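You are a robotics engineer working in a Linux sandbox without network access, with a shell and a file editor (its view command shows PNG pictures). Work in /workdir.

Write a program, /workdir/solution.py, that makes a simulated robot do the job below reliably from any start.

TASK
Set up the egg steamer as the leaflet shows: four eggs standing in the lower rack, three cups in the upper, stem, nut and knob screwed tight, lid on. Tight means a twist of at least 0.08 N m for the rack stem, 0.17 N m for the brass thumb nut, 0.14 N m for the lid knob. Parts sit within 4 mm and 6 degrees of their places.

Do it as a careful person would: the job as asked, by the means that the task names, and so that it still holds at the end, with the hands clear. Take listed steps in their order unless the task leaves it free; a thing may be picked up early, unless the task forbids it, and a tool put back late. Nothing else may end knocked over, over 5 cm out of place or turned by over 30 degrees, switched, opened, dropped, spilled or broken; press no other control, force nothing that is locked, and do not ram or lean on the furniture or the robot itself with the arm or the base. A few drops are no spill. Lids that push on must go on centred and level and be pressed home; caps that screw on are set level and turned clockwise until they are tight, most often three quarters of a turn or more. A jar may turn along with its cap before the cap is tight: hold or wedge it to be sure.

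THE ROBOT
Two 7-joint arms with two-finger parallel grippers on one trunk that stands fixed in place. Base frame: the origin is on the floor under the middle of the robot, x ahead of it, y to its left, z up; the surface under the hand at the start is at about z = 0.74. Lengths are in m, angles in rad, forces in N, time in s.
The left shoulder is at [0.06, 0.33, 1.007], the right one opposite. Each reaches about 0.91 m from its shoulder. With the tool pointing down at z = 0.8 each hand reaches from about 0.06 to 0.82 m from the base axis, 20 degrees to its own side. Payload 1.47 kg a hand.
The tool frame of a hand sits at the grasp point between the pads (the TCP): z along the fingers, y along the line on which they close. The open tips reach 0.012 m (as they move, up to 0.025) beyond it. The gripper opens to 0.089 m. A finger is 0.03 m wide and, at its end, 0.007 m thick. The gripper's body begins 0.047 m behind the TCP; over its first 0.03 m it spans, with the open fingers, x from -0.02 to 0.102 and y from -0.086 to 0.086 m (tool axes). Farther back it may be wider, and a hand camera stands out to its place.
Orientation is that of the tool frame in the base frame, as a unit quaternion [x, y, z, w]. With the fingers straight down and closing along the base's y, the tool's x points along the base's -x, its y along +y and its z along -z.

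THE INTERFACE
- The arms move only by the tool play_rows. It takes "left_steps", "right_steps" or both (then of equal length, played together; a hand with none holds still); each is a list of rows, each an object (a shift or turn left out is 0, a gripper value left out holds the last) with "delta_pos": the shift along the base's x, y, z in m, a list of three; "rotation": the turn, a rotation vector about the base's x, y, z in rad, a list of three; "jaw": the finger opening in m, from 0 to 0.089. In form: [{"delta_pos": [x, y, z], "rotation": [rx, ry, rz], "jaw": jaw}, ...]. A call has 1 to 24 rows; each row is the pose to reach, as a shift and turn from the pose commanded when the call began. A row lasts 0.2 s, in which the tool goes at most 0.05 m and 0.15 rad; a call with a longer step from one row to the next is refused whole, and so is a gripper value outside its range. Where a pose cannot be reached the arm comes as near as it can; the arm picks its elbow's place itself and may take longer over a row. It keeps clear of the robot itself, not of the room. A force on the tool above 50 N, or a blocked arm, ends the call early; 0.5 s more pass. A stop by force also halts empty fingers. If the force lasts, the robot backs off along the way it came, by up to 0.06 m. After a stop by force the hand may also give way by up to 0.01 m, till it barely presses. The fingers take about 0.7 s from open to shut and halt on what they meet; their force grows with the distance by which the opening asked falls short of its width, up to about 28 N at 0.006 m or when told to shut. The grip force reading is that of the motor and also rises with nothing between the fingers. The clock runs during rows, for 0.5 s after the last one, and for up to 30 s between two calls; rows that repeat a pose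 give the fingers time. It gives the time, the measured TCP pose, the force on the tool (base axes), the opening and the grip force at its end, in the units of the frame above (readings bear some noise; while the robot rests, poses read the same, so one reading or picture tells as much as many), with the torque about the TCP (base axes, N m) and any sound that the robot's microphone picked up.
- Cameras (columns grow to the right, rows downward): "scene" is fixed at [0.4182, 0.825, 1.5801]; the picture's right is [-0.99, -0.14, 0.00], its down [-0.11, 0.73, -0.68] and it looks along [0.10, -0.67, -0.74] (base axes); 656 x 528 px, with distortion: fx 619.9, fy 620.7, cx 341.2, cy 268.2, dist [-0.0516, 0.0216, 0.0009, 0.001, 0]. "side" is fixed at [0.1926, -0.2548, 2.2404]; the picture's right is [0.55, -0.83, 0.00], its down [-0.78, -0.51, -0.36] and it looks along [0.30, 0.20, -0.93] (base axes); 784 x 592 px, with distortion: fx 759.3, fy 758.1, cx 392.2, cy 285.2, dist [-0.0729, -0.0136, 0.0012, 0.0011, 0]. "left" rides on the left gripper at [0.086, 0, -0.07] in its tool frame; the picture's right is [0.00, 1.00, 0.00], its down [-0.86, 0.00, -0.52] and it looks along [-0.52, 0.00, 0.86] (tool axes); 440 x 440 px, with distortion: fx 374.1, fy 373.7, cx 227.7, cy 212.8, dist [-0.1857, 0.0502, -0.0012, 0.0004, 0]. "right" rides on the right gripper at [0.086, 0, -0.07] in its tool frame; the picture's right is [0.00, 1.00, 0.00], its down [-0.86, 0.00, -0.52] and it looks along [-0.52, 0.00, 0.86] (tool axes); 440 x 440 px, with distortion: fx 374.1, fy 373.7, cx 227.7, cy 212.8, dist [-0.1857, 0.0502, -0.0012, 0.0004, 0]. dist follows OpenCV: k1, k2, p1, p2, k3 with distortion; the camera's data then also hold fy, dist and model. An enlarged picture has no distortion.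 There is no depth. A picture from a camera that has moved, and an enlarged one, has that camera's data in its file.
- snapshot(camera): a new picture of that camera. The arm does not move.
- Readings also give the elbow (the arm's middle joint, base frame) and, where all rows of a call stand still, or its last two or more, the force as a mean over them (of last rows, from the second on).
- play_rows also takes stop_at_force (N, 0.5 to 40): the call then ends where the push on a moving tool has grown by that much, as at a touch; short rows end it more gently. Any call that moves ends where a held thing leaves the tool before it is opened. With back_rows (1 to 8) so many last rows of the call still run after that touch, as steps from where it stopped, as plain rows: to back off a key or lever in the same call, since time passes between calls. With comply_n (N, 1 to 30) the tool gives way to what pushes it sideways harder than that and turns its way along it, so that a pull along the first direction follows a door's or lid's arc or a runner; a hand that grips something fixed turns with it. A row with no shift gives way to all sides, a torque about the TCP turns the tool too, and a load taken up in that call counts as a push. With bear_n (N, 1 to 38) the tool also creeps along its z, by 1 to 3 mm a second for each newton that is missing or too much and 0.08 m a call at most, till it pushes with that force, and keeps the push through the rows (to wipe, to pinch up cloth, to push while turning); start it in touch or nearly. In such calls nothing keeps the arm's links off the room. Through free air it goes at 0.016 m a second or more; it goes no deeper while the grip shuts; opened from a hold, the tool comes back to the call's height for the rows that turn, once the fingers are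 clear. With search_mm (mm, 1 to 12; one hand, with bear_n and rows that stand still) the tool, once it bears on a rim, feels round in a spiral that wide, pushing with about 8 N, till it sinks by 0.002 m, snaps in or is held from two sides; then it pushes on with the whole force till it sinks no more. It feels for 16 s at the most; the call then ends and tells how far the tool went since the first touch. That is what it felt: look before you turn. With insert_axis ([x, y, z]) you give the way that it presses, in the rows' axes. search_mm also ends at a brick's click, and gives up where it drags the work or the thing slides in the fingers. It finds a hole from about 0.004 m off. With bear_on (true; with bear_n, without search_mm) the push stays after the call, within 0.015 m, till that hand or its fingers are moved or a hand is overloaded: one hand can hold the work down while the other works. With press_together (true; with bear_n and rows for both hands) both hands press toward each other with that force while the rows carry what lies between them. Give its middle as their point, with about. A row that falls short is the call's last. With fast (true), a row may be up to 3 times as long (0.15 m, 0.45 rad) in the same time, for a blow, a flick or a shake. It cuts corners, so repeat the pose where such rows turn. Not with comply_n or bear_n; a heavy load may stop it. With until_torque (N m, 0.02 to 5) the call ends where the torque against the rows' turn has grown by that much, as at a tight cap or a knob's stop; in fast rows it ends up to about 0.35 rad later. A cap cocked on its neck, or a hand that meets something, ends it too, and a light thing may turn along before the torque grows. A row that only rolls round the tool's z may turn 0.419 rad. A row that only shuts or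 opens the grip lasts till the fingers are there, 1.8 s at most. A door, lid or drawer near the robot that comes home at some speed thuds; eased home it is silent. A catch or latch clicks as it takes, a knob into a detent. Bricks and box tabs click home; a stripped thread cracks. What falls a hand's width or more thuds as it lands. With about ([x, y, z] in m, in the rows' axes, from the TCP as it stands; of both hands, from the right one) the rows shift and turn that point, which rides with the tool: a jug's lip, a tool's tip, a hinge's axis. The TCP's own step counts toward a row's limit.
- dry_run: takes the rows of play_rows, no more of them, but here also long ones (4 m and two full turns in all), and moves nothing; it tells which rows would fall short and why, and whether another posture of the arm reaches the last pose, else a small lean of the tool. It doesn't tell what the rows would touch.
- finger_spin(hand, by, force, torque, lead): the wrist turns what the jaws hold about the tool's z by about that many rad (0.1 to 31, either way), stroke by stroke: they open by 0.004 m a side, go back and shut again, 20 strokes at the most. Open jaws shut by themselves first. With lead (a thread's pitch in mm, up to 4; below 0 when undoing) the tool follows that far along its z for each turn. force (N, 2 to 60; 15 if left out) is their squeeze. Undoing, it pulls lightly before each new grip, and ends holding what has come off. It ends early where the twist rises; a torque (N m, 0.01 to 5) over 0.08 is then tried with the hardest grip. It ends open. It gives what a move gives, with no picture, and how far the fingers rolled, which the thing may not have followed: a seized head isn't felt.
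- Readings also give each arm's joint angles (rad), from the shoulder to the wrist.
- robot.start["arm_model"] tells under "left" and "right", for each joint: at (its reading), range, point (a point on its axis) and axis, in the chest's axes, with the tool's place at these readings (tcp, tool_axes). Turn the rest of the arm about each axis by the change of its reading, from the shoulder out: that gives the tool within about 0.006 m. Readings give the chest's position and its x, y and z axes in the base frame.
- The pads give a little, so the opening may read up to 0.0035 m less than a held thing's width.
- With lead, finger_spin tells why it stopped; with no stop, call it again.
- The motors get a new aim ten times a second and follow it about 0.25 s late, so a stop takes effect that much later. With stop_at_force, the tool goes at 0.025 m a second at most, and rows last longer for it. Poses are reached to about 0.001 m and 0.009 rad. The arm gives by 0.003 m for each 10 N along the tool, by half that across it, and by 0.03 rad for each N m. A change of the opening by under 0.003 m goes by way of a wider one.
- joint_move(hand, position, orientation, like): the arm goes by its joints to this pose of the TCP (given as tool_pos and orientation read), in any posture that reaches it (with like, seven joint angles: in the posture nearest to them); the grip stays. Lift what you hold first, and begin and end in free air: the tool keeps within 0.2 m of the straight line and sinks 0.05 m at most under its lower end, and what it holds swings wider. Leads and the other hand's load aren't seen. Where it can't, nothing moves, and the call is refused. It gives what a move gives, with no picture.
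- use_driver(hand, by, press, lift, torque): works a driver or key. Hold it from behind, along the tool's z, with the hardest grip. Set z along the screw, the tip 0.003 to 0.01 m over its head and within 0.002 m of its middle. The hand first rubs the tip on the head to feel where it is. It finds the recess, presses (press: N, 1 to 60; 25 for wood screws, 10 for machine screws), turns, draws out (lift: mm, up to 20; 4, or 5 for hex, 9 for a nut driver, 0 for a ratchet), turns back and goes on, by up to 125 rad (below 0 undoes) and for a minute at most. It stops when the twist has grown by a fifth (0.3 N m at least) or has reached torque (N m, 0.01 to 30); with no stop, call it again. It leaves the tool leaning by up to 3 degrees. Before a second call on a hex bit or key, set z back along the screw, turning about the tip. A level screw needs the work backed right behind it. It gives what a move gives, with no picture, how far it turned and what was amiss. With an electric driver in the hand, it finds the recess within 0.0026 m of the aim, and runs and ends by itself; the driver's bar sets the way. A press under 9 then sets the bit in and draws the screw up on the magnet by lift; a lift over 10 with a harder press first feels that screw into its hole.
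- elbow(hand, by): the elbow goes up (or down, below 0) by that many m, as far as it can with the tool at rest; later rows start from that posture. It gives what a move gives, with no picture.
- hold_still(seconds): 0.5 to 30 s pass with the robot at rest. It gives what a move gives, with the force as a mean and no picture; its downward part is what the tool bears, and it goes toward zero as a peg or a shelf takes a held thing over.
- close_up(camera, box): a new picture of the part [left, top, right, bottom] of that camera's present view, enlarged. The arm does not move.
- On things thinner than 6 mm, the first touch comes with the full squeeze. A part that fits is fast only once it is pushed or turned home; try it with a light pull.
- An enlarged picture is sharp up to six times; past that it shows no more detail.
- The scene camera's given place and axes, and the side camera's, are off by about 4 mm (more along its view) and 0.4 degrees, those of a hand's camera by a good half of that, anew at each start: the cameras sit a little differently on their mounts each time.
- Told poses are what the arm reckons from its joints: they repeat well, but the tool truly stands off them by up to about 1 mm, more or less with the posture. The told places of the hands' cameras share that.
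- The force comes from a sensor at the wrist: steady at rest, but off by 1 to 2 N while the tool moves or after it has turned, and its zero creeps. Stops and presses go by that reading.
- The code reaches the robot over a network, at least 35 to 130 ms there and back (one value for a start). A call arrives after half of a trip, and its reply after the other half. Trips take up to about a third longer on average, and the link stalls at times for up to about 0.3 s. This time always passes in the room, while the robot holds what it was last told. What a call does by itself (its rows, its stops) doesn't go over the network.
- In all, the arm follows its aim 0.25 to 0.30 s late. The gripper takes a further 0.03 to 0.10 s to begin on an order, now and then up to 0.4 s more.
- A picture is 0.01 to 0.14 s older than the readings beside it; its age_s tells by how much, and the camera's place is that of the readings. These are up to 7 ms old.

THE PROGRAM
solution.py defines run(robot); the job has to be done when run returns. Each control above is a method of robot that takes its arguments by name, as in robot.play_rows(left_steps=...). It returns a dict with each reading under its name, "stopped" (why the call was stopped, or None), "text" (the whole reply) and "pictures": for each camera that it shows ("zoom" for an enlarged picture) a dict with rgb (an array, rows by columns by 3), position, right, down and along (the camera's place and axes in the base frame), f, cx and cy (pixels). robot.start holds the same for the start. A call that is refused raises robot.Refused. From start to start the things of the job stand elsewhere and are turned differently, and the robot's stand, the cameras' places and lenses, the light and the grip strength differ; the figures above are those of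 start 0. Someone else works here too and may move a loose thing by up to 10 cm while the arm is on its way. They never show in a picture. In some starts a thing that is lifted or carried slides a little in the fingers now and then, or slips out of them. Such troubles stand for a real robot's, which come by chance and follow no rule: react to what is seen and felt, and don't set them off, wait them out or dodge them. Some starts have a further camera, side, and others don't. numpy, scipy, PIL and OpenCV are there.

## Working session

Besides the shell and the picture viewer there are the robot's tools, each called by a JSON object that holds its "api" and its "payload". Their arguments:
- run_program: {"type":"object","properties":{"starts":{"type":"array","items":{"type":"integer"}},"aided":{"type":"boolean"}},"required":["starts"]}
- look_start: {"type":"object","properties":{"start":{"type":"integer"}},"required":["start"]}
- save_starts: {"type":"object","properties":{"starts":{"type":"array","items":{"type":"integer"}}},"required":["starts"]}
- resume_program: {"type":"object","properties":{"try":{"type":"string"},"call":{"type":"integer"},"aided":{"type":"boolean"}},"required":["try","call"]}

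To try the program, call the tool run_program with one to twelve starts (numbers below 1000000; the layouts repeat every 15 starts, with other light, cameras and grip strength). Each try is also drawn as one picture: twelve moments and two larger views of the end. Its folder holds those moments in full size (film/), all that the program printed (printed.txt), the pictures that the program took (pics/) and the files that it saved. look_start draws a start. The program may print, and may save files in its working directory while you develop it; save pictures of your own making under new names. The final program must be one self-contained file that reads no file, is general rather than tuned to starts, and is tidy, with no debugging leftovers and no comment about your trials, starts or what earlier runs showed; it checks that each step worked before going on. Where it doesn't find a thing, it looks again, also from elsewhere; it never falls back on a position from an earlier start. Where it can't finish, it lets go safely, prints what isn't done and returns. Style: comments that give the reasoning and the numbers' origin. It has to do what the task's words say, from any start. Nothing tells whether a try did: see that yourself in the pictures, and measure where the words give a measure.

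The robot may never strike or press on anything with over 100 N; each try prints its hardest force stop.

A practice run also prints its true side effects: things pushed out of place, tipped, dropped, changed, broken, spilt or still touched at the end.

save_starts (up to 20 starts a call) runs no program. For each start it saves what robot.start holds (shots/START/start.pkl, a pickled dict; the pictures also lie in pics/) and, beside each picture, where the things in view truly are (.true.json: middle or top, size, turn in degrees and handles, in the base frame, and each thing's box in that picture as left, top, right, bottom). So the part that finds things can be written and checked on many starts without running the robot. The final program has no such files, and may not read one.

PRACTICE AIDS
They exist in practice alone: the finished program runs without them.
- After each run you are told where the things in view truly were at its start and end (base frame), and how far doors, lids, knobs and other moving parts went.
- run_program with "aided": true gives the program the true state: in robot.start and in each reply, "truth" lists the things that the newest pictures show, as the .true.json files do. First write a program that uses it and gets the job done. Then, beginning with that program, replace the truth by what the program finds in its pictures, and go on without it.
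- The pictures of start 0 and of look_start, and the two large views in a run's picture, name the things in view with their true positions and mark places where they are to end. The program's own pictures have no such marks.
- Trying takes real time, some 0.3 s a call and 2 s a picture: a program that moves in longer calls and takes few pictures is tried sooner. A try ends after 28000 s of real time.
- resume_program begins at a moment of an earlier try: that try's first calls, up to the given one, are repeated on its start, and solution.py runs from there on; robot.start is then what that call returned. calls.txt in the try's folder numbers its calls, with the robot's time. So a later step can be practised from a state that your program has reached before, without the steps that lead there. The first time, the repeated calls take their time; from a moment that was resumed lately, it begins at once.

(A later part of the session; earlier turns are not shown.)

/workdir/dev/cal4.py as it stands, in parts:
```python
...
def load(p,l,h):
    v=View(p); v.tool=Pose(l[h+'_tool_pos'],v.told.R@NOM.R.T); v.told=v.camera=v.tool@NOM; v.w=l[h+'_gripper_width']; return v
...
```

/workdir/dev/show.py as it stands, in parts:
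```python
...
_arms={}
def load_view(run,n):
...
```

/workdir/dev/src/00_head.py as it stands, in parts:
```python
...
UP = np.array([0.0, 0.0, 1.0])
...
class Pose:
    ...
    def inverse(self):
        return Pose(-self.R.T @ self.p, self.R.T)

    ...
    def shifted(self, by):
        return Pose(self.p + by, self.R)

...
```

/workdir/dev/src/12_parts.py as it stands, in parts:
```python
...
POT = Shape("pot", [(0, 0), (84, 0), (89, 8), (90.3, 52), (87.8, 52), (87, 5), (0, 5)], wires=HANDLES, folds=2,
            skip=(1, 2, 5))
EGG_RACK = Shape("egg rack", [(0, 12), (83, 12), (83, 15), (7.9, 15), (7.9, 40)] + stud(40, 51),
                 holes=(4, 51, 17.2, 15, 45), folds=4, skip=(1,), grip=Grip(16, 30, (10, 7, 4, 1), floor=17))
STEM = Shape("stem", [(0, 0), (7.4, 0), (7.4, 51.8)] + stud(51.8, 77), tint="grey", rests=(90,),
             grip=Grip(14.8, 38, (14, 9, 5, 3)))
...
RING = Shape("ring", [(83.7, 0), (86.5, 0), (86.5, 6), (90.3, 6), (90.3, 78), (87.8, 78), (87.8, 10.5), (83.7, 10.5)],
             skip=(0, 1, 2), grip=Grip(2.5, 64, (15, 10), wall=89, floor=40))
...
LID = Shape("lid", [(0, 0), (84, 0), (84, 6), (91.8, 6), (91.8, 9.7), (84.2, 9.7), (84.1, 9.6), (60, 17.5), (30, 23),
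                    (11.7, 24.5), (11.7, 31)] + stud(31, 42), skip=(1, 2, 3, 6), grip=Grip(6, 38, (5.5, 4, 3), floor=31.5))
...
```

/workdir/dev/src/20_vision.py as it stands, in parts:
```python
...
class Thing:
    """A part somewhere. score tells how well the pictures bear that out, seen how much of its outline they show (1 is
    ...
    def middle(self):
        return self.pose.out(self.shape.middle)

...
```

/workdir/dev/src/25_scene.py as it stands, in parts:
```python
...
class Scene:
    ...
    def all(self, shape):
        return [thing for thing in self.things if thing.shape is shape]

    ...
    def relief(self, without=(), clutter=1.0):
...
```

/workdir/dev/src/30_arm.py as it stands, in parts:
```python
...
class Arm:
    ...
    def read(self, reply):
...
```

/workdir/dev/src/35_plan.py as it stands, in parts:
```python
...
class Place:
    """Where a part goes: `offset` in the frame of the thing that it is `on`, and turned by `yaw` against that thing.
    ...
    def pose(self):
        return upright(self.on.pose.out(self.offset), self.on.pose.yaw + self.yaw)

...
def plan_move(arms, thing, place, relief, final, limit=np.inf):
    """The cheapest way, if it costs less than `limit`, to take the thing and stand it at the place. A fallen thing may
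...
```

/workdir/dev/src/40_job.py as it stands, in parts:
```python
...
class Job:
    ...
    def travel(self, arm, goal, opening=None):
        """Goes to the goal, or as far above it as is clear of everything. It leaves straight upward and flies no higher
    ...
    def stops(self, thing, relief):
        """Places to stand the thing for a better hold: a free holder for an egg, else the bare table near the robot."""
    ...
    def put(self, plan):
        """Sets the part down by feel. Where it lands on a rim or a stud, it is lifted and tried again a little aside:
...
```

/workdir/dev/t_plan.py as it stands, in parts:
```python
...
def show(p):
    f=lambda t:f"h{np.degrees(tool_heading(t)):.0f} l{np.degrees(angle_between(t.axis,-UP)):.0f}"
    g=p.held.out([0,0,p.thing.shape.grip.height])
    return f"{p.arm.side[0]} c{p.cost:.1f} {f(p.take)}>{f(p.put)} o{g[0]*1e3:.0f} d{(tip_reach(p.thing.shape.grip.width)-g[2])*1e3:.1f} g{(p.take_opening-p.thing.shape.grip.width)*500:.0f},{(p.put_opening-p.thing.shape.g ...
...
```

{"api": "run_program", "payload": {"starts": [22,23,24,25,26,27,28,29,30,32], "aided": true}}

```text
start 22: the program ran to its end; ended at 622 s after 308 calls; force stops 0; side effects: none; picture: runs/022_start22/film.png
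truly, at the start (base frame, m): steamer pot middle [0.62, 0.03, 0.766], turned -96.0 degrees; egg rack middle [0.576, 0.378, 0.769], turned -90.0 degrees; steamer ring middle [0.718, -0.187, 0.783], turned -90.0 degrees; cup rack middle [0.724, 0.242, 0.752], turned -90.0 degrees; glass steamer lid middle [0.583, -0.312, 0.765], turned -90.0 degrees; brown hen egg middle [0.434, 0.277, 0.768], turned -123.0 degrees; brown hen egg middle [0.396, 0.074, 0.768], turned -66.0 degrees; brown hen egg middle [0.757, 0.504, 0.768], turned 82.0 degrees; brown hen egg middle [0.423, 0.207, 0.768], turned 85.0 degrees; poaching cup middle [0.725, 0.376, 0.756], turned -110.0 degrees; poaching cup middle [0.85, 0.406, 0.752], turned 32.0 degrees; poaching cup middle [0.42, -0.185, 0.752], turned -10.0 degrees; rack stem middle [0.775, -0.355, 0.782], turned -90.0 degrees; brass thumb nut middle [0.881, -0.335, 0.746], turned -4.0 degrees; lid knob middle [0.926, -0.388, 0.753], turned -70.0 degrees; grey lid tray middle [0.65, -0.25, 0.747], turned -90.0 degrees
truly, at the end (base frame, m): steamer pot middle [0.62, 0.03, 0.766], turned -96.0 degrees; egg rack middle [0.62, 0.031, 0.77], turned -96.0 degrees; steamer ring middle [0.619, 0.03, 0.825], turned -66.0 degrees; cup rack middle [0.724, 0.242, 0.752], turned -90.0 degrees; glass steamer lid middle [0.583, -0.312, 0.765], turned -90.0 degrees; brown hen egg middle [0.581, -0.001, 0.778], turned 127.0 degrees; brown hen egg middle [0.659, 0.064, 0.778], turned 4.0 degrees; brown hen egg middle [0.652, -0.008, 0.778], turned 124.0 degrees; brown hen egg middle [0.588, 0.071, 0.778], turned -99.0 degrees; poaching cup middle [0.725, 0.376, 0.756], turned -110.0 degrees; poaching cup middle [0.85, 0.406, 0.752], turned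 32.0 degrees; poaching cup middle [0.42, -0.185, 0.752], turned -10.0 degrees; rack stem middle [0.62, 0.031, 0.824], turned -50.0 degrees; brass thumb nut middle [0.881, -0.335, 0.746], turned -4.0 degrees; lid knob middle [0.926, -0.388, 0.753], turned -70.0 degrees; grey egg tray middle [0.65, 0.31, 0.748], turned -90.0 degrees
Trying again: the stem isn't where it was
Trying again: the stem isn't where it was
Trying again: the stem isn't where it was
Trying again: the stem isn't where it was
Trying again: the stem isn't where it was
Trying again: the stem isn't where it was
Trying again: the stem isn't where it was
Trying again: the stem isn't where it was
Stopped, as the cup rack can't be brought to its place. Not done: 1 cup rack to be put in place; 1 lid to be put in place; 3 cup to be put in place; 1 nut to be put in place; 1 knob to be put in place; the nut to be screwed tight; the knob to be screwed tight

start 23: the program ran to its end; ended at 618 s after 307 calls; force stops 0; side effects: none; picture: runs/022_start23/film.png
truly, at the start (base frame, m): steamer pot middle [0.65, 0.03, 0.766], turned -90.0 degrees; egg rack middle [0.572, 0.433, 0.769], turned -178.0 degrees; steamer ring middle [0.718, -0.187, 0.783], turned -90.0 degrees; cup rack middle [0.724, 0.242, 0.752], turned -90.0 degrees; glass steamer lid middle [0.583, -0.312, 0.765], turned -90.0 degrees; brown hen egg middle [0.395, 0.182, 0.768], turned 76.0 degrees; brown hen egg middle [0.42, 0.253, 0.768], turned 13.0 degrees; brown hen egg middle [0.596, 0.254, 0.775], turned -90.0 degrees; brown hen egg middle [0.46, -0.021, 0.768], turned 89.0 degrees; poaching cup middle [0.926, 0.348, 0.752], turned -61.0 degrees; poaching cup middle [0.735, 0.396, 0.756], turned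 -34.0 degrees; poaching cup middle [0.405, -0.171, 0.752], turned 93.0 degrees; rack stem middle [0.775, -0.355, 0.782], turned -90.0 degrees; brass thumb nut middle [0.889, -0.313, 0.746], turned 136.0 degrees; lid knob middle [0.718, -0.439, 0.753], turned 81.0 degrees; grey lid tray middle [0.65, -0.25, 0.747], turned -90.0 degrees
truly, at the end (base frame, m): steamer pot middle [0.65, 0.03, 0.766], turned -90.0 degrees; egg rack middle [0.65, 0.029, 0.77], turned 179.0 degrees; steamer ring middle [0.649, 0.031, 0.825], turned -89.0 degrees; cup rack middle [0.724, 0.242, 0.752], turned -90.0 degrees; glass steamer lid middle [0.583, -0.312, 0.765], turned -90.0 degrees; brown hen egg middle [0.614, -0.007, 0.778], turned -16.0 degrees; brown hen egg middle [0.686, -0.007, 0.778], turned -17.0 degrees; brown hen egg middle [0.615, 0.065, 0.778], turned 45.0 degrees; brown hen egg middle [0.687, 0.065, 0.778], turned 179.0 degrees; poaching cup middle [0.926, 0.348, 0.752], turned -61.0 degrees; poaching cup middle [0.735, 0.396, 0.756], turned -34.0 degrees; poaching cup middle [0.405, -0.171, 0.752], turned 93.0 degrees; rack stem middle [0.65, 0.029, 0.824], turned -60.0 degrees; brass thumb nut middle [0.889, -0.313, 0.746], turned 136.0 degrees; lid knob middle [0.718, -0.439, 0.753], turned 81.0 degrees; grey egg tray middle [0.65, 0.31, 0.748], turned -90.0 degrees
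Trying again: the stem isn't where it was
Trying again: the stem isn't where it was
Trying again: the stem isn't where it was
Trying again: the stem isn't where it was
Trying again: the stem isn't where it was
Trying again: the stem isn't where it was
Trying again: the stem isn't where it was
Trying again: the stem isn't where it was
Stopped, as the cup rack can't be brought to its place. Not done: 1 cup rack to be put in place; 1 lid to be put in place; 3 cup to be put in place; 1 nut to be put in place; 1 knob to be put in place; the nut to be screwed tight; the knob to be screwed tight

start 24: the program ran to its end; ended at 1046 s after 529 calls; force stops 0; side effects: none; picture: runs/022_start24/film.png
truly, at the start (base frame, m): steamer pot middle [0.65, -0.02, 0.766], turned -90.0 degrees; egg rack middle [0.576, 0.328, 0.769], turned -90.0 degrees; steamer ring middle [0.718, -0.237, 0.783], turned -90.0 degrees; cup rack middle [0.724, 0.192, 0.752], turned -90.0 degrees; glass steamer lid middle [0.583, -0.362, 0.765], turned -90.0 degrees; brown hen egg middle [0.428, -0.036, 0.768], turned 114.0 degrees; brown hen egg middle [0.528, 0.136, 0.775], turned -90.0 degrees; brown hen egg middle [0.396, 0.237, 0.768], turned 116.0 degrees; brown hen egg middle [0.596, 0.136, 0.775], turned -90.0 degrees; poaching cup middle [0.706, 0.38, 0.756], turned -90.0 degrees; poaching cup middle [0.898, 0.313, 0.752], turned 57.0 degrees; poaching cup middle [0.563, -0.169, 0.756], turned -54.0 degrees; rack stem middle [0.775, -0.405, 0.782], turned -90.0 degrees; brass thumb nut middle [0.87, -0.46, 0.746], turned 13.0 degrees; grey lid tray middle [0.65, -0.3, 0.747], turned -90.0 degrees; grey egg tray middle [0.65, 0.26, 0.748], turned -90.0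 degrees
truly, at the end (base frame, m): steamer pot middle [0.65, -0.02, 0.766], turned -90.0 degrees; egg rack middle [0.651, -0.019, 0.77], turned -90.0 degrees; steamer ring middle [0.65, -0.019, 0.825], turned -75.0 degrees; cup rack middle [0.651, -0.019, 0.845], turned -88.0 degrees; glass steamer lid middle [0.649, -0.02, 0.879], turned -58.0 degrees; brown hen egg middle [0.614, -0.055, 0.778], turned 23.0 degrees; brown hen egg middle [0.615, 0.017, 0.778], turned 61.0 degrees; brown hen egg middle [0.687, -0.056, 0.778], turned 105.0 degrees; brown hen egg middle [0.687, 0.016, 0.778], turned -15.0 degrees; poaching cup middle [0.625, 0.023, 0.837], turned -147.0 degrees; poaching cup middle [0.629, -0.063, 0.837], turned 135.0 degrees; poaching cup middle [0.7, -0.017, 0.837], turned -66.0 degrees; brass thumb nut middle [0.651, -0.019, 0.86], turned 11.0 degrees; lid knob middle [0.649, -0.02, 0.902], turned -2.0 degrees; grey lid tray middle [0.65, -0.3, 0.747], turned -90.0 degrees; grey egg tray middle [0.65, 0.26, 0.748], turned -90.0 degrees
The steamer is set up.

start 25: the program ran to its end; ended at 169 s after 68 calls; force stops 0; side effects: none; picture: runs/022_start25/film.png
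truly, at the start (base frame, m): steamer pot middle [0.657, -0.018, 0.766], turned -92.0 degrees; egg rack middle [0.524, 0.385, 0.768], turned 177.0 degrees; steamer ring middle [0.714, -0.231, 0.783], turned -91.0 degrees; cup rack middle [0.724, 0.192, 0.752], turned -90.0 degrees; glass steamer lid middle [0.577, -0.354, 0.765], turned -91.0 degrees; brown hen egg middle [0.387, 0.156, 0.768], turned 177.0 degrees; brown hen egg middle [0.528, 0.136, 0.775], turned -90.0 degrees; brown hen egg middle [0.593, 0.252, 0.772], turned -16.0 degrees; brown hen egg middle [0.468, -0.059, 0.768], turned -155.0 degrees; poaching cup middle [0.706, 0.38, 0.756], turned -90.0 degrees; poaching cup middle [0.843, 0.484, 0.752], turned 2.0 degrees; poaching cup middle [0.545, -0.211, 0.756], turned -25.0 degrees; rack stem middle [0.769, -0.4, 0.782], turned -91.0 degrees; brass thumb nut middle [0.821, -0.498, 0.746], turned -14.0 degrees; lid knob middle [0.832, -0.444, 0.755], turned 0.0 degrees; grey lid tray middle [0.645, -0.293, 0.747], turned -91.0 degrees
truly, at the end (base frame, m): steamer pot middle [0.657, -0.018, 0.766], turned -92.0 degrees; egg rack middle [0.658, -0.018, 0.77], turned 178.0 degrees; steamer ring middle [0.713, -0.229, 0.783], turned -91.0 degrees; cup rack middle [0.724, 0.192, 0.752], turned -90.0 degrees; glass steamer lid middle [0.577, -0.354, 0.765], turned -91.0 degrees; brown hen egg middle [0.387, 0.156, 0.768], turned 177.0 degrees; brown hen egg middle [0.528, 0.136, 0.775], turned -90.0 degrees; brown hen egg middle [0.591, 0.256, 0.772], turned -16.0 degrees; brown hen egg middle [0.468, -0.059, 0.768], turned -155.0 degrees; poaching cup middle [0.706, 0.38, 0.756], turned -90.0 degrees; poaching cup middle [0.843, 0.484, 0.752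], turned 2.0 degrees; poaching cup middle [0.545, -0.211, 0.756], turned -25.0 degrees; rack stem middle [0.745, -0.353, 0.752], turned -150.0 degrees; brass thumb nut middle [0.821, -0.498, 0.746], turned -14.0 degrees; lid knob middle [0.832, -0.444, 0.755], turned 0.0 degrees; grey lid tray middle [0.645, -0.293, 0.747], turned -91.0 degrees
Trying again: the stem isn't where it was
Trying again: stopped in row 7 (right hand): the held thing left the tool; the commanded pose is now the measured one
Trying again: no hold for the stem
Trying again: no hold for the stem
Trying again: no hold for the stem
Trying again: no hold for the stem
Trying again: no hold for the stem
Trying again: no hold for the stem
Stopped, as the stem can't be brought to its place. Not done: 1 cup rack to be put in place; 1 ring to be put in place; 1 lid to be put in place; 3 cup to be put in place; 4 egg to be put in place; 1 nut to be put in place; 1 knob to be put in place; 1 stem to be put in place; the stem to be screwed tight; the nut to be screwed tight; the knob to be screwed tight

start 26: the program ran to its end; ended at 1083 s after 537 calls; force stops 0; side effects: none; picture: runs/022_start26/film.png
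truly, at the start (base frame, m): steamer pot middle [0.643, 0.028, 0.766], turned -88.0 degrees; egg rack middle [0.481, 0.399, 0.768], turned -118.0 degrees; steamer ring middle [0.718, -0.187, 0.783], turned -90.0 degrees; cup rack middle [0.724, 0.242, 0.752], turned -90.0 degrees; glass steamer lid middle [0.583, -0.312, 0.765], turned -90.0 degrees; brown hen egg middle [0.651, 0.374, 0.772], turned -114.0 degrees; brown hen egg middle [0.413, 0.219, 0.761], turned -84.0 degrees; brown hen egg middle [0.441, 0.149, 0.768], turned 1.0 degrees; brown hen egg middle [0.445, 0.072, 0.768], turned 56.0 degrees; poaching cup middle [0.928, 0.375, 0.752], turned 161.0 degrees; poaching cup middle [0.732, 0.435, 0.756], turned 65.0 degrees; poaching cup middle [0.539, -0.143, 0.756], turned -38.0 degrees; rack stem middle [0.775, -0.355, 0.782], turned -90.0 degrees; brass thumb nut middle [0.646, -0.452, 0.746], turned 158.0 degrees; lid knob middle [0.895, -0.37, 0.753], turned -164.0 degrees; grey lid tray middle [0.65, -0.25, 0.747], turned -90.0 degrees
truly, at the end (base frame, m): steamer pot middle [0.643, 0.028, 0.766], turned -88.0 degrees; egg rack middle [0.642, 0.028, 0.77], turned 179.0 degrees; steamer ring middle [0.642, 0.029, 0.825], turned -87.0 degrees; cup rack middle [0.642, 0.028, 0.845], turned -88.0 degrees; glass steamer lid middle [0.642, 0.029, 0.879], turned -59.0 degrees; brown hen egg middle [0.607, 0.065, 0.778], turned 14.0 degrees; brown hen egg middle [0.605, -0.007, 0.778], turned 114.0 degrees; brown hen egg middle [0.679, 0.063, 0.778], turned 74.0 degrees; brown hen egg middle [0.677, -0.009, 0.778], turned -46.0 degrees; poaching cup middle [0.62, -0.015, 0.837], turned 157.0 degrees; poaching cup middle [0.617, 0.07, 0.837],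 turned -8.0 degrees; poaching cup middle [0.691, 0.03, 0.837], turned 9.0 degrees; brass thumb nut middle [0.642, 0.028, 0.86], turned -177.0 degrees; lid knob middle [0.642, 0.029, 0.902], turned -112.0 degrees; grey egg tray middle [0.65, 0.311, 0.748], turned -90.0 degrees; grey lid tray middle [0.65, -0.25, 0.747], turned -90.0 degrees
The steamer is set up.

start 27: the program ran to its end; ended at 1101 s after 557 calls; force stops 0; side effects: none; picture: runs/022_start27/film.png
truly, at the start (base frame, m): steamer pot middle [0.65, 0.03, 0.766], turned -90.0 degrees; egg rack middle [0.576, 0.378, 0.769], turned -90.0 degrees; steamer ring middle [0.718, -0.187, 0.783], turned -90.0 degrees; cup rack middle [0.724, 0.242, 0.752], turned -90.0 degrees; glass steamer lid middle [0.583, -0.312, 0.765], turned -90.0 degrees; brown hen egg middle [0.429, 0.264, 0.768], turned 140.0 degrees; brown hen egg middle [0.456, 0.099, 0.768], turned 173.0 degrees; brown hen egg middle [0.561, 0.236, 0.768], turned 177.0 degrees; brown hen egg middle [0.447, 0.02, 0.768], turned 52.0 degrees; poaching cup middle [0.918, 0.355, 0.752], turned 106.0 degrees; poaching cup middle [0.741, 0.386, 0.756], turned 37.0 degrees; poaching cup middle [0.407, -0.159, 0.752], turned 125.0 degrees; rack stem middle [0.775, -0.355, 0.782], turned -90.0 degrees; brass thumb nut middle [0.766, -0.449, 0.746], turned -19.0 degrees; lid knob middle [0.873, -0.463, 0.753], turned -89.0 degrees; grey lid tray middle [0.65, -0.25, 0.747], turned -90.0 degrees
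truly, at the end (base frame, m): steamer pot middle [0.65, 0.03, 0.766], turned -90.0 degrees; egg rack middle [0.648, 0.031, 0.77], turned -93.0 degrees; steamer ring middle [0.649, 0.029, 0.825], turned -90.0 degrees; cup rack middle [0.649, 0.031, 0.845], turned -90.0 degrees; glass steamer lid middle [0.648, 0.029, 0.879], turned -65.0 degrees; brown hen egg middle [0.61, -0.003, 0.778], turned 35.0 degrees; brown hen egg middle [0.614, 0.069, 0.778], turned -41.0 degrees; brown hen egg middle [0.682, -0.007, 0.778], turned -169.0 degrees; poaching cup middle [0.624, -0.012, 0.837], turned 122.0 degrees; poaching cup middle [0.624, 0.073, 0.837], turned -23.0 degrees; poaching cup middle [0.699, 0.031, 0.837], turned -176.0 degrees; rack stem middle [0.648, 0.031, 0.824], turned -63.0 degrees; brass thumb nut middle [0.648, 0.031, 0.86], turned 64.0 degrees; lid knob middle [0.648, 0.029, 0.902], turned -28.0 degrees; grey egg tray middle [0.65, 0.31, 0.748], turned -90.0 degrees; grey lid tray middle [0.65, -0.25, 0.747], turned -90.0 degrees
The steamer is set up.

start 28: the program ran to its end; ended at 1109 s after 551 calls; force stops 0; side effects: none; picture: runs/022_start28/film.png
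truly, at the start (base frame, m): steamer pot middle [0.643, 0.031, 0.766], turned -92.0 degrees; egg rack middle [0.544, 0.434, 0.768], turned 176.0 degrees; steamer ring middle [0.718, -0.187, 0.783], turned -90.0 degrees; cup rack middle [0.724, 0.242, 0.752], turned -90.0 degrees; glass steamer lid middle [0.583, -0.312, 0.765], turned -90.0 degrees; brown hen egg middle [0.506, 0.22, 0.772], turned 100.0 degrees; brown hen egg middle [0.419, 0.142, 0.768], turned 30.0 degrees; brown hen egg middle [0.596, 0.254, 0.775], turned -90.0 degrees; brown hen egg middle [0.421, -0.008, 0.768], turned 2.0 degrees; poaching cup middle [0.756, 0.43, 0.756], turned 81.0 degrees; poaching cup middle [0.919, 0.367, 0.752], turned -80.0 degrees; poaching cup middle [0.533, -0.163, 0.756], turned -26.0 degrees; rack stem middle [0.775, -0.355, 0.782], turned -90.0 degrees; brass thumb nut middle [0.848, -0.232, 0.746], turned 74.0 degrees; lid knob middle [0.885, -0.315, 0.753], turned 49.0 degrees; grey egg tray middle [0.65, 0.31, 0.748], turned -90.0 degrees
truly, at the end (base frame, m): steamer pot middle [0.642, 0.032, 0.766], turned -92.0 degrees; egg rack middle [0.642, 0.032, 0.77], turned 175.0 degrees; steamer ring middle [0.642, 0.03, 0.825], turned -77.0 degrees; cup rack middle [0.642, 0.031, 0.845], turned -92.0 degrees; glass steamer lid middle [0.641, 0.03, 0.879], turned -64.0 degrees; brown hen egg middle [0.603, -0.001, 0.778], turned 10.0 degrees; brown hen egg middle [0.675, -0.008, 0.778], turned 10.0 degrees; brown hen egg middle [0.61, 0.071, 0.778], turned 54.0 degrees; brown hen egg middle [0.681, 0.064, 0.778], turned 100.0 degrees; poaching cup middle [0.62, 0.075, 0.837], turned -5.0 degrees; poaching cup middle [0.617, -0.011, 0.837], turned 102.0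 degrees; poaching cup middle [0.692, 0.03, 0.837], turned 17.0 degrees; rack stem middle [0.642, 0.032, 0.824], turned -72.0 degrees; brass thumb nut middle [0.642, 0.032, 0.86], turned 66.0 degrees; lid knob middle [0.641, 0.03, 0.902], turned 95.0 degrees; grey egg tray middle [0.65, 0.31, 0.748], turned -90.0 degrees
The steamer is set up.

start 29: the program ran to its end; ended at 158 s after 64 calls; force stops 0; side effects: none; picture: runs/022_start29/film.png
truly, at the start (base frame, m): steamer pot middle [0.656, -0.029, 0.766], turned -89.0 degrees; egg rack middle [0.576, 0.328, 0.769], turned -90.0 degrees; steamer ring middle [0.718, -0.237, 0.783], turned -90.0 degrees; cup rack middle [0.724, 0.192, 0.752], turned -90.0 degrees; glass steamer lid middle [0.583, -0.362, 0.765], turned -90.0 degrees; brown hen egg middle [0.528, 0.204, 0.775], turned -90.0 degrees; brown hen egg middle [0.451, 0.146, 0.768], turned -91.0 degrees; brown hen egg middle [0.596, 0.204, 0.775], turned -90.0 degrees; brown hen egg middle [0.428, -0.047, 0.768], turned -163.0 degrees; poaching cup middle [0.706, 0.38, 0.756], turned -90.0 degrees; poaching cup middle [0.783, 0.393, 0.756], turned 136.0 degrees; poaching cup middle [0.439, -0.175, 0.752], turned -156.0 degrees; rack stem middle [0.775, -0.405, 0.782], turned -90.0 degrees; brass thumb nut middle [0.745, -0.362, 0.75], turned 54.0 degrees; lid knob middle [0.825, -0.467, 0.753], turned 118.0 degrees; grey egg tray middle [0.65, 0.26, 0.748], turned -90.0 degrees
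truly, at the end (base frame, m): steamer pot middle [0.551, 0.162, 0.766], turned -125.0 degrees; egg rack middle [0.55, 0.159, 0.77], turned -125.0 degrees; steamer ring middle [0.563, -0.042, 0.783], turned -63.0 degrees; cup rack middle [0.697, 0.313, 0.752], turned -102.0 degrees; glass steamer lid middle [0.52, -0.219, 0.765], turned -60.0 degrees; brown hen egg middle [0.508, 0.369, 0.775], turned -102.0 degrees; brown hen egg middle [0.433, 0.153, 0.766], turned -84.0 degrees; brown hen egg middle [0.575, 0.355, 0.775], turned -102.0 degrees; brown hen egg middle [0.407, 0.009, 0.762], turned -158.0 degrees; poaching cup middle [0.718, 0.501, 0.756], turned -102.0 degrees; poaching cup middle [0.796, 0.498, 0.756], turned 125.0 degrees; poaching cup middle [0.369, -0.186, 0.752], turned -121.0 degrees; rack stem middle [0.667, -0.023, 0.782], turned -72.0 degrees; brass thumb nut middle [0.654, -0.213, 0.75], turned 79.0 degrees; lid knob middle [0.825, -0.467, 0.753], turned 118.0 degrees; grey egg tray middle [0.639, 0.399, 0.748], turned -102.0 degrees
Trying again: the stem has slipped
Trying again: no hold for the stem
Trying again: no hold for the stem
Trying again: no hold for the stem
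Trying again: no hold for the stem
Trying again: no hold for the stem
Trying again: no hold for the stem
Trying again: no hold for the stem
Stopped, as the stem can't be brought to its place. Not done: 1 cup rack to be put in place; 1 ring to be put in place; 1 lid to be put in place; 3 cup to be put in place; 4 egg to be put in place; 1 nut to be put in place; 1 knob to be put in place; 1 stem to be put in place; the stem to be screwed tight; the nut to be screwed tight; the knob to be screwed tight

start 30: the program ran to its end; ended at 1098 s after 550 calls; force stops 0; side effects: none; picture: runs/022_start30/film.png
truly, at the start (base frame, m): steamer pot middle [0.65, 0.03, 0.766], turned -90.0 degrees; egg rack middle [0.576, 0.378, 0.769], turned -90.0 degrees; steamer ring middle [0.718, -0.187, 0.783], turned -90.0 degrees; cup rack middle [0.724, 0.242, 0.752], turned -90.0 degrees; glass steamer lid middle [0.583, -0.312, 0.765], turned -90.0 degrees; brown hen egg middle [0.434, 0.058, 0.768], turned 13.0 degrees; brown hen egg middle [0.428, 0.235, 0.768], turned 85.0 degrees; brown hen egg middle [0.451, 0.159, 0.768], turned 83.0 degrees; brown hen egg middle [0.596, 0.186, 0.775], turned -90.0 degrees; poaching cup middle [0.741, 0.395, 0.756], turned -119.0 degrees; poaching cup middle [0.878, 0.323, 0.752], turned 100.0 degrees; poaching cup middle [0.424, -0.097, 0.752], turned -93.0 degrees; rack stem middle [0.775, -0.355, 0.782], turned -90.0 degrees; brass thumb nut middle [0.538, -0.193, 0.75], turned 5.0 degrees; lid knob middle [0.888, -0.384, 0.753], turned 107.0 degrees; grey egg tray middle [0.65, 0.31, 0.748], turned -90.0 degrees
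truly, at the end (base frame, m): steamer pot middle [0.65, 0.03, 0.766], turned -90.0 degrees; egg rack middle [0.649, 0.03, 0.77], turned -90.0 degrees; steamer ring middle [0.649, 0.03, 0.825], turned -91.0 degrees; cup rack middle [0.649, 0.03, 0.845], turned -87.0 degrees; glass steamer lid middle [0.648, 0.03, 0.879], turned -61.0 degrees; brown hen egg middle [0.613, 0.066, 0.778], turned 165.0 degrees; brown hen egg middle [0.685, -0.006, 0.778], turned -75.0 degrees; brown hen egg middle [0.613, -0.006, 0.778], turned -20.0 degrees; brown hen egg middle [0.685, 0.066, 0.778], turned -15.0 degrees; poaching cup middle [0.627, -0.013, 0.837], turned -146.0 degrees; poaching cup middle [0.622, 0.071, 0.837], turned 42.0 degrees; poaching cup middle [0.698, 0.031, 0.837], turned -45.0 degrees; rack stem middle [0.649, 0.03, 0.824], turned -60.0 degrees; brass thumb nut middle [0.649, 0.03, 0.86], turned -58.0 degrees; lid knob middle [0.648, 0.03, 0.902], turned 152.0 degrees; grey egg tray middle [0.65, 0.31, 0.748], turned -90.0 degrees
Trying again: the right arm falls short
Trying again: the egg doesn't go down
Trying again: the cup isn't in the hand as it should be
The steamer is set up.

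start 32: the program ran to its end; ended at 643 s after 313 calls; force stops 0; side effects: none; picture: runs/022_start32/film.png
truly, at the start (base frame, m): steamer pot middle [0.629, -0.028, 0.766], turned -90.0 degrees; egg rack middle [0.576, 0.328, 0.769], turned -90.0 degrees; steamer ring middle [0.718, -0.237, 0.783], turned -90.0 degrees; cup rack middle [0.724, 0.192, 0.752], turned -90.0 degrees; glass steamer lid middle [0.583, -0.362, 0.765], turned -90.0 degrees; brown hen egg middle [0.528, 0.204, 0.775], turned -90.0 degrees; brown hen egg middle [0.46, 0.095, 0.768], turned 99.0 degrees; brown hen egg middle [0.596, 0.204, 0.775], turned -90.0 degrees; brown hen egg middle [0.442, 0.187, 0.768], turned 146.0 degrees; poaching cup middle [0.715, 0.394, 0.756], turned 57.0 degrees; poaching cup middle [0.929, 0.264, 0.752], turned -110.0 degrees; poaching cup middle [0.44, 0.024, 0.752], turned -176.0 degrees; rack stem middle [0.775, -0.405, 0.782], turned -90.0 degrees; brass thumb nut middle [0.77, -0.502, 0.746], turned -151.0 degrees; lid knob middle [0.701, -0.5, 0.753], turned -161.0 degrees; grey egg tray middle [0.65, 0.26, 0.748], turned -90.0 degrees
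truly, at the end (base frame, m): steamer pot middle [0.629, -0.028, 0.766], turned -90.0 degrees; egg rack middle [0.629, -0.028, 0.77], turned -91.0 degrees; steamer ring middle [0.628, -0.028, 0.825], turned -75.0 degrees; cup rack middle [0.629, -0.029, 0.845], turned -84.0 degrees; glass steamer lid middle [0.583, -0.362, 0.765], turned -90.0 degrees; brown hen egg middle [0.593, -0.064, 0.778], turned 164.0 degrees; brown hen egg middle [0.666, 0.007, 0.778], turned 159.0 degrees; brown hen egg middle [0.594, 0.008, 0.778], turned 44.0 degrees; brown hen egg middle [0.665, -0.065, 0.778], turned 41.0 degrees; poaching cup middle [0.715, 0.394, 0.756], turned 57.0 degrees; poaching cup middle [0.929, 0.264, 0.752], turned -110.0 degrees; poaching cup middle [0.44, 0.024, 0.752], turned -176.0 degrees; rack stem middle [0.629, -0.028, 0.824], turned -61.0 degrees; brass thumb nut middle [0.77, -0.502, 0.746], turned -151.0 degrees; lid knob middle [0.701, -0.5, 0.753], turned -161.0 degrees; grey lid tray middle [0.65, -0.3, 0.747], turned -90.0 degrees
Trying again: the stem isn't where it was
Trying again: the stem isn't where it was
Trying again: the stem isn't where it was
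Trying again: the stem isn't where it was
Trying again: the stem isn't where it was
Trying again: the stem isn't where it was
Trying again: the stem isn't where it was
Trying again: the stem isn't where it was
Stopped, as the cup rack can't be brought to its place. Not done: 1 cup rack to be put in place; 1 lid to be put in place; 3 cup to be put in place; 1 nut to be put in place; 1 knob to be put in place; the nut to be screwed tight; the knob to be screwed tight
```

```bash
cd /workdir
cut -c1-170 runs/022_start29/dev.log | head -40; sed -n 48,66p runs/022_start29/calls.txt | paste -sd' '; echo; sed -n '/STEP 3/,$p' runs/022_start25/dev.log | cut -c1-170 | head -14
```

```text
[0 0s] STEP 1 survey 
[4 6s]   settle
[7 9s]   settle
[26 30s] STEP 2 bring egg rack
[28 65s]   examine [13] pot s0.72 at [655.9 -30.  766. ] tilt 0.0/0 ERR [-0.1 -1.   0. ] dyaw 0.4
[30 68s]   examine [14] egg rack s0.79 at [576.  328.1 769.5] tilt 0.1/0 ERR [-0.   0.1  0.5] dyaw -0.0
[30 68s]   plan l c1.0 h-20 l0 > h-19 l0 off-0 d10.0 gaps10,10 to [655.9 -30.  745. ]
[32 71s]   last look [15] s0.74 seen 0.87 [-0.3  0.1]
[34 74s]   took w16.0 f24 off[ 0.3 -0.7 -0.3]
[37 79s]   hold [16] moved [-0.1  0.7 -0.1] turned [0.1 0.  0.1] at [655.2 -29.9 824.3] tilt 0.6/1 ERR [-0.8 -0.9  0.3] dyaw -0.5
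[37 79s]   recheck pot s0.60 seen 0.18 [-0.5  0.2]
[37 79s]   on pot at [655.4 -29.9 766. ] tilt 0.0/0 ERR [-0.6 -0.9  0. ] dyaw -0.2
[39 84s]   lower -> 0.0 xy [ 0.3 -0.1] F [ 0.3 -0.1  1.1]
[43 89s]   examine [17] egg rack s0.69 at [655.8 -29.9 770.4] tilt 0.3/0 ERR [-0.2  0.1  0.4] dyaw -0.0
[43 89s]   recheck pot s0.72 seen 1.00 [0.3 0.1]
[43 89s]   sits 0.08 off [ 0.1 -0.1 -0.1] yaw -0.5 at [655.8 -29.8 770.4] tilt 0.4/0 ERR [-0.2  0.2  0.4] dyaw -0.0
[43 89s] STEP 3 bring stem
[47 101s]   ELBOW [ 230.1 -519.1 1162.1]
[49 103s]   examine [18, 19] stem s0.52 at [ 774.5 -403.6  782.5] tilt 0.0/0 ERR [-0.5  1.4  0.5]
[49 103s]   plan r c1.2 h0 l7 > h31 l8 off-0 d14.0 gaps10,10 to [655.7 -29.8 785.4]
[52 107s]   last look [20] s0.54 seen 1.00 [ 0.4 -0.4]
[54 112s]   took w14.7 f24 off[-0.5 -0.6 -1.1]
[57 116s]   hold [21] moved [-0.8  0.7 17.8] turned [-0.1 10.4 -0. ] at [658.1 -28.6 853.5] tilt 9.9/10 ERR [-2.9 -0.6 13.5]
[57 116s]   recheck egg rack s0.07 seen 0.78 [-0.4 -1.1]
[57 116s]   on egg rack at [655.8 -29.8 770.4] tilt 0.4
[59 119s]   lower -> 17.9 xy [ 0.6 -0.2] F [ 2.1  0.4 -0.8]
[59 119s] SETBACK the stem has slipped
[59 119s]   set_down w5.3
[63 123s]   found stem s0.47 at [ 602.8 -124.6  747.2] tilt 91.8
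[63 123s] SETBACK no hold for the stem
[63 123s] SETBACK no hold for the stem
[63 123s] SETBACK no hold for the stem
[63 123s] SETBACK no hold for the stem
[63 123s] SETBACK no hold for the stem
[63 123s] SETBACK no hold for the stem
[63 123s] SETBACK no hold for the stem
[63 123s] FAILURE the stem can't be brought to its place
[64 158s] DONE
48 102.7 s elbow 49 102.7 s snapshot 50 104.5 s play_rows 51 106.9 s play_rows 52 106.9 s snapshot 53 110.5 s play_rows 54 111.6 s play_rows 55 112.7 s play_rows 56 116.1 s play_rows 57 116.2 s snapshot 58 117.5 s play_rows 59 118.9 s play_rows 60 121.7 s play_rows 61 121.8 s snapshot 62 123.0 s play_rows 63 123.1 s snapshot 64 157.8 s play_rows

[41 91s] STEP 3 bring stem
[45 104s]   ELBOW [ 226.  -523.9 1161. ]
[47 105s] SETBACK the stem isn't where it was
[51 110s]   found stem s0.59 at [ 768.4 -399.4  782.5] tilt 0.0/0 ERR [-0.6  0.6  0.5]
[53 116s]   examine [22] stem s0.56 at [ 768.3 -399.7  782.5] tilt 0.0/0 ERR [-0.7  0.3  0.5]
[53 116s]   plan r c1.0 h0 l7 > h28 l7 off-0 d14.0 gaps10,10 to [657.9 -17.7 784.9]
[55 119s]   settle
[57 121s]   last look [23] s0.58 seen 1.00 [0.  0.1]
[59 126s]   took w14.8 f25 off[-0.2 -0.3  0.3]
[61 129s]   stopped: stopped in row 7 (right hand): the held thing left the tool; the commanded pose is now the measured one
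[61 129s] SETBACK stopped in row 7 (right hand): the held thing left the tool; the commanded pose is now the measured one
[61 129s]   set_down w0.0
[63 133s]   settle
[67 135s]   found stem s0.50 at [ 608.3 -252.8  751.4] tilt 84.3
```

View /workdir/runs/022_start29/film.png

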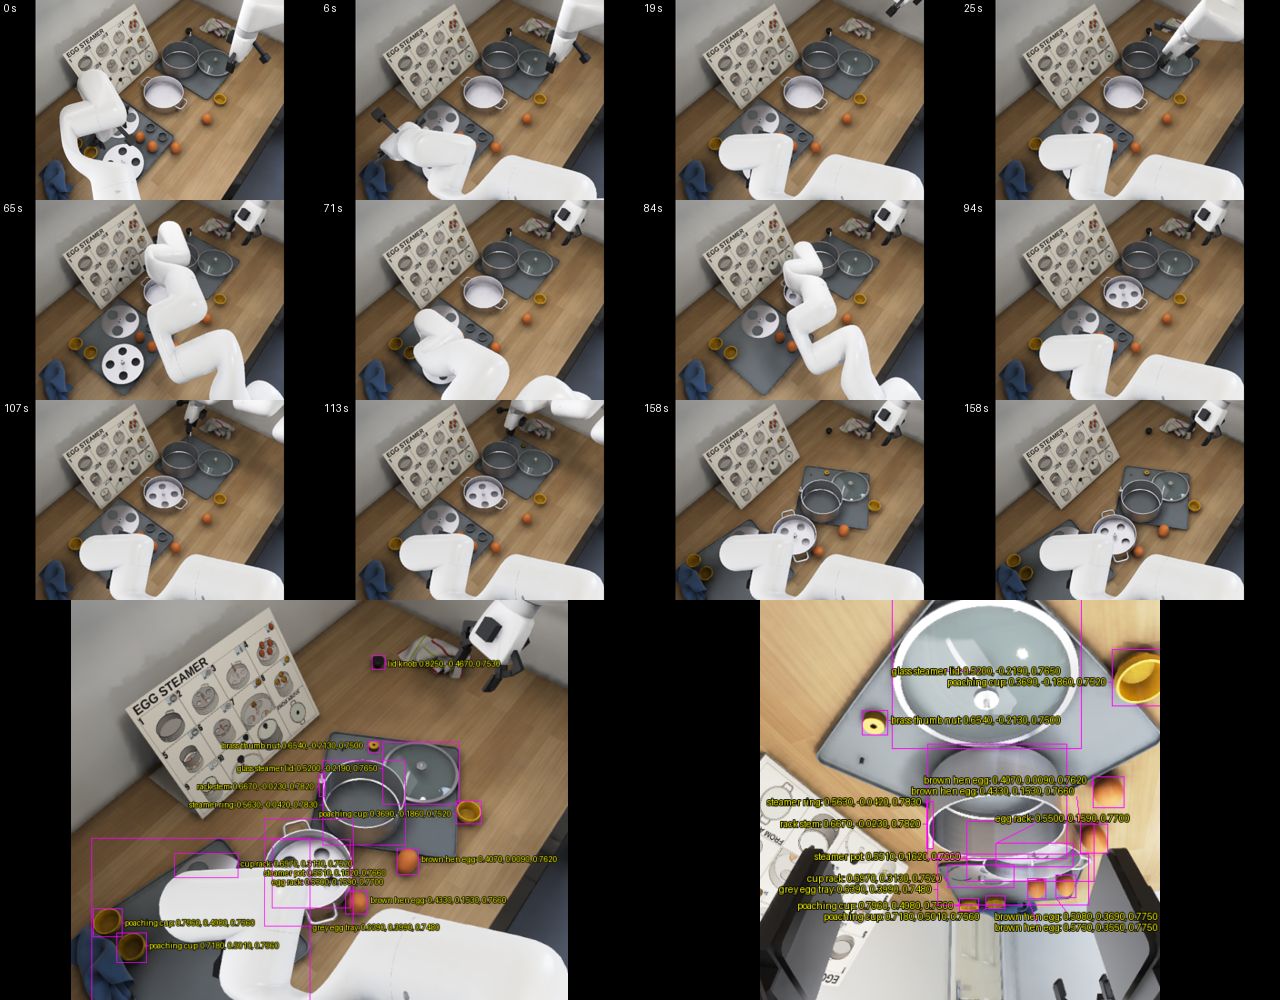

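```bash
cd /workdir && cat > /tmp/a.py <<'E'
__name__='x'
exec(open('/workdir/dev/show.py').read())
def job_of(run,step,v):
    d=pickle.load(open(f'/workdir/runs/{run}/state{step}.pkl','rb')); J=object.__new__(Job); J.scene=S=Scene(); S.clutter,S.known=d['clutter'],d['known']; S.things=list(v.things); return J
for run,n in (('022_start29',20),('022_start25',23),('022_start24',None)):
    if n is None: continue
    v=load_view(run,n); J=job_of(run,3,v); a=v.arm; J.arms=list(_arms.values()); S=J.scene
    print([ (t.shape.name,t.middle.round(3)) for t in S.things if t.shape in (RING,STEM,POT,LID)])
    st=S.all(STEM)[0]; rack=S.all(EGG_RACK)[0]; pl=Place(rack,UP*.0405,entry=11,thread=3)
    p=plan_move([a],st,pl,S.relief([st]),True); a.pose=p.take; a.width=0.0148; a.load=Thing(STEM,a.pose.inverse()@st.pose); S.things.remove(st)
    def go(arm,*stops,**k):
        for s in stops: print('  ',(s@arm.load.pose).p.round(3))
        arm.pose=stops[-1]; print('  --')
    J.go=go; a.raise_elbow=lambda:None
    J.travel(a,p.put.shifted(UP*0.046))
E
python3 /tmp/a.py 2>&1 | paste -sd' ' | sed 's/  */ /g'; python3 dev/show.py 022_start29 20 21 22r; sed -n 57,62p runs/022_start25/calls.txt | paste -sd' '
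```

```text
[('lid', array([ 0.58, -0.36, 0.77])), ('ring', array([ 0.72, -0.24, 0.78])), ('pot', array([ 0.66, -0.03, 0.77])), ('stem', array([ 0.78, -0.4 , 0.78]))] [ 0.78 -0.4 0.78] -- [ 0.77 -0.39 0.82] [ 0.76 -0.35 0.84] [ 0.75 -0.32 0.84] [ 0.74 -0.28 0.84] [ 0.73 -0.25 0.84] [ 0.71 -0.22 0.84] [ 0.7 -0.18 0.84] [ 0.69 -0.15 0.84] [ 0.68 -0.12 0.84] [ 0.67 -0.08 0.83] [ 0.66 -0.05 0.83] [ 0.66 -0.03 0.83] [ 0.66 -0.03 0.83] -- [('lid', array([ 0.58, -0.35, 0.77])), ('ring', array([ 0.71, -0.23, 0.78])), ('pot', array([ 0.66, -0.02, 0.77])), ('stem', array([ 0.77, -0.4 , 0.78]))] [ 0.77 -0.4 0.76] -- [ 0.76 -0.38 0.82] [ 0.75 -0.35 0.84] [ 0.74 -0.31 0.84] [ 0.73 -0.28 0.84] [ 0.72 -0.24 0.84] [ 0.71 -0.21 0.84] [ 0.7 -0.17 0.84] [ 0.69 -0.14 0.84] [ 0.68 -0.1 0.84] [ 0.67 -0.07 0.83] [ 0.66 -0.04 0.83] [ 0.66 -0.02 0.83] [ 0.66 -0.02 0.83] --
57 120.7 s snapshot 58 124.3 s play_rows 59 126.3 s play_rows 60 127.3 s play_rows 61 129.2 s play_rows 62 131.7 s play_rows
```

View /tmp/m.png

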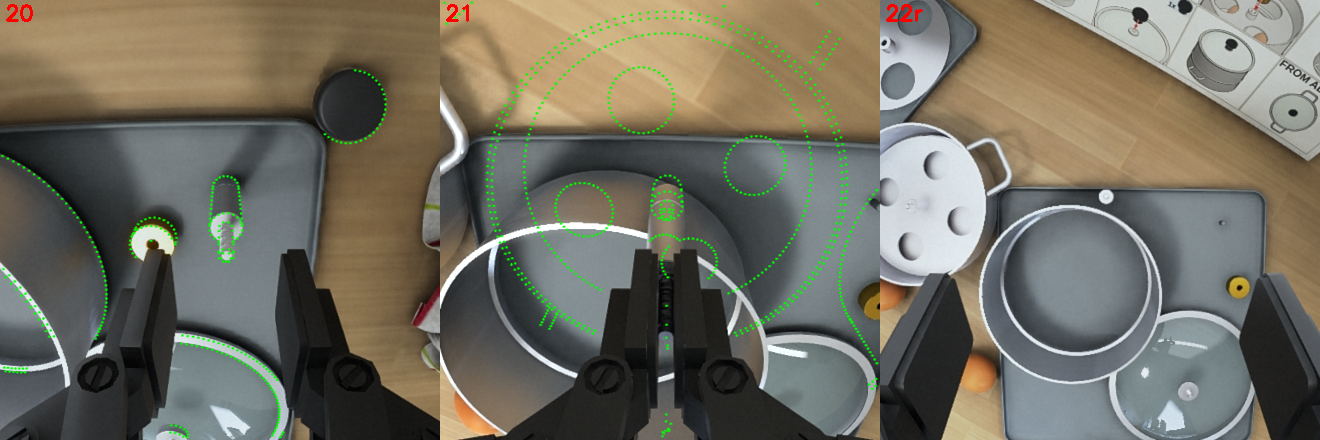

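```bash
cd /workdir && for f in runs/018_start*/dev.log runs/020_start*/dev.log runs/022_start*/dev.log; do grep -H -B2 -A3 "SETBACK.*\(left the tool\|in the hand\|slipped\)" $f | grep -v "stopped: " | sed 's#runs/##; s#/dev.log##; s/; the commanded.*//' | cut -c1-150; done | grep -v "^--" | head -50; echo; sed -n '/falls short/,+12p' runs/022_start30/dev.log | cut -c1-150; grep -B8 "falls short" runs/022_start30/dev.log | cut -c1-150
```

```text
018_start17-[31 76s]   took w15.5 f28 off[ 0.3  0.3 -0.5]
018_start17:[33 79s] SETBACK stopped in row 4 (left hand): the held thing left the tool
018_start17-[33 79s]   set_down w0.0
018_start17-[38 87s]   found egg rack s0.78 at [574.8 325.8 770.1] tilt 0.0/0 ERR [-1.2 -0.2  1.1] dyaw -0.0
018_start17-[40 92s]   examine [17] pot s0.69 at [628.7 -27.6 766. ] tilt 0.0/0 ERR [-0.3  0.4  0. ] dyaw -0.4
020_start20-[189 399s]   took w3.1 f25 off[-0.3  0.7 -0.7]
020_start20:[191 401s] SETBACK stopped in row 2 (right hand): the held thing left the tool
020_start20-[191 401s]   set_down w0.0
020_start20-[196 409s]   found ring s0.82 at [ 718.7 -290.5  783. ] tilt 0.0/0 ERR [-0.3  0.5  0. ]
020_start20-[198 415s]   examine [52] pot s0.74 at [656.5 -59.7 766. ] tilt 0.0/0 ERR [-0.5  0.3  0. ] dyaw 0.3
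020_start21-[259 512s]   took w17.7 f28 off[ 0.   0.4 -0. ]
020_start21:[261 515s] SETBACK stopped in row 3 (left hand): the held thing left the tool
020_start21-[261 515s]   set_down w0.0
020_start21-[266 519s]   found cup rack s0.84 at [723.6 146.4 752. ] tilt 0.0/0 ERR [0.6 0.4 0. ] dyaw 0.5
020_start21-[270 524s]   examine [68, 69] stem s0.54 at [634.  -66.8 823.1] tilt 0.0/0 ERR [ 0.   1.2 -0.9]
022_start25-[59 126s]   took w14.8 f25 off[-0.2 -0.3  0.3]
022_start25:[61 129s] SETBACK stopped in row 7 (right hand): the held thing left the tool
022_start25-[61 129s]   set_down w0.0
022_start25-[63 133s]   settle
022_start25-[67 135s]   found stem s0.50 at [ 608.3 -252.8  751.4] tilt 84.3
022_start29-[57 116s]   on egg rack at [655.8 -29.8 770.4] tilt 0.4
022_start29-[59 119s]   lower -> 17.9 xy [ 0.6 -0.2] F [ 2.1  0.4 -0.8]
022_start29:[59 119s] SETBACK the stem has slipped
022_start29-[59 119s]   set_down w5.3
022_start29-[63 123s]   found stem s0.47 at [ 602.8 -124.6  747.2] tilt 91.8
022_start29-[63 123s] SETBACK no hold for the stem
022_start30-[437 880s]   last look [87] s0.70 seen 1.00 [-0.4 -0.2]
022_start30-[439 884s]   took w52.4 f29 off[-0.2  0.3 -0.9]
022_start30:[442 889s] SETBACK the cup isn't in the hand as it should be
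022_start30-[442 889s]   set_down w52.1
022_start30-[444 893s]   hold [89] moved [-4.1  0.1 -2.5] turned [-0.  -6.7 -0. ] at [456.6 -17.5 790.1] tilt 6.9/0 ERR [-3.4  3.5 -4.9]
022_start30-[446 898s]   lower -> -3.1 xy [-0.5 -0.2] F [-0.4  0.   0.1]

[204 423s] SETBACK the right arm falls short
[204 423s]   set_down w42.8
[206 426s]   hold [48] moved [-0.2 -0.1 -0.2] turned [ 0.4  0.5 -0.1] at [459.3  69.9 804.1] tilt 0.6/1 ERR [-0.7 -0.1  0.1]
[208 430s]   lower -> -0.6 xy [-0.1  0.5] F [-0.1  0.   1. ]
[212 440s]   examine [49] egg rack s0.58 at [647.7  31.4 770.5] tilt 0.1/0 ERR [-0.3  0.4  0.5] dyaw -7.7
[216 449s]   examine [50, 51] egg s0.57 at [458.9  70.6 767.3] tilt 1.0/0 ERR [-0.1  0.6 -0.7]
[216 449s]   plan r c3.6 h39 l1 > h-33 l0 off-0 d11.0 gaps10,6 to [680.   -8.  750.3]
[218 455s]   last look [52] s0.63 seen 1.00 [0.6 0.3]
[220 459s]   took w42.8 f11 off[-0.4 -0.3 -0.3]
[223 465s]   settle
[225 467s]   hold [53] moved [0.2 0.1 0.2] turned [ 0.8 -0.2  0. ] at [680.4  -8.3 856.4] tilt 0.8/3 ERR [-0.6 -0.3 -0.6]
[225 467s]   recheck egg rack s0.38 seen 0.31 [-0.2 -0.5]
[225 467s]   on egg rack at [647.7  31.4 770.5] tilt 0.1/0 ERR [-0.3  0.4  0.5] dyaw -7.7
[184 382s]   lower -> -0.6 xy [-0.1  0.1] F [-0.1 -0.2  0.9]
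[193 404s]   examine [45, 46] egg s0.82 at [527.5 185.2 774. ] tilt 1.0/0 ERR [-0.5  0.2 -1. ]
[193 404s]   plan r c6.4 h156 l7 > h-71 l7 off0 d11.0 gaps10,6 to [685.3  -3.7 750. ]
[195 408s]   last look [47] s0.73 seen 0.98 [0.4 0.2]
[197 413s]   took w42.8 f11 off[ 0.6 -0.4 -0.6]
[200 419s]   settle
[202 421s]   settle
[204 423s]   settle
[204 423s] SETBACK the right arm falls short
```

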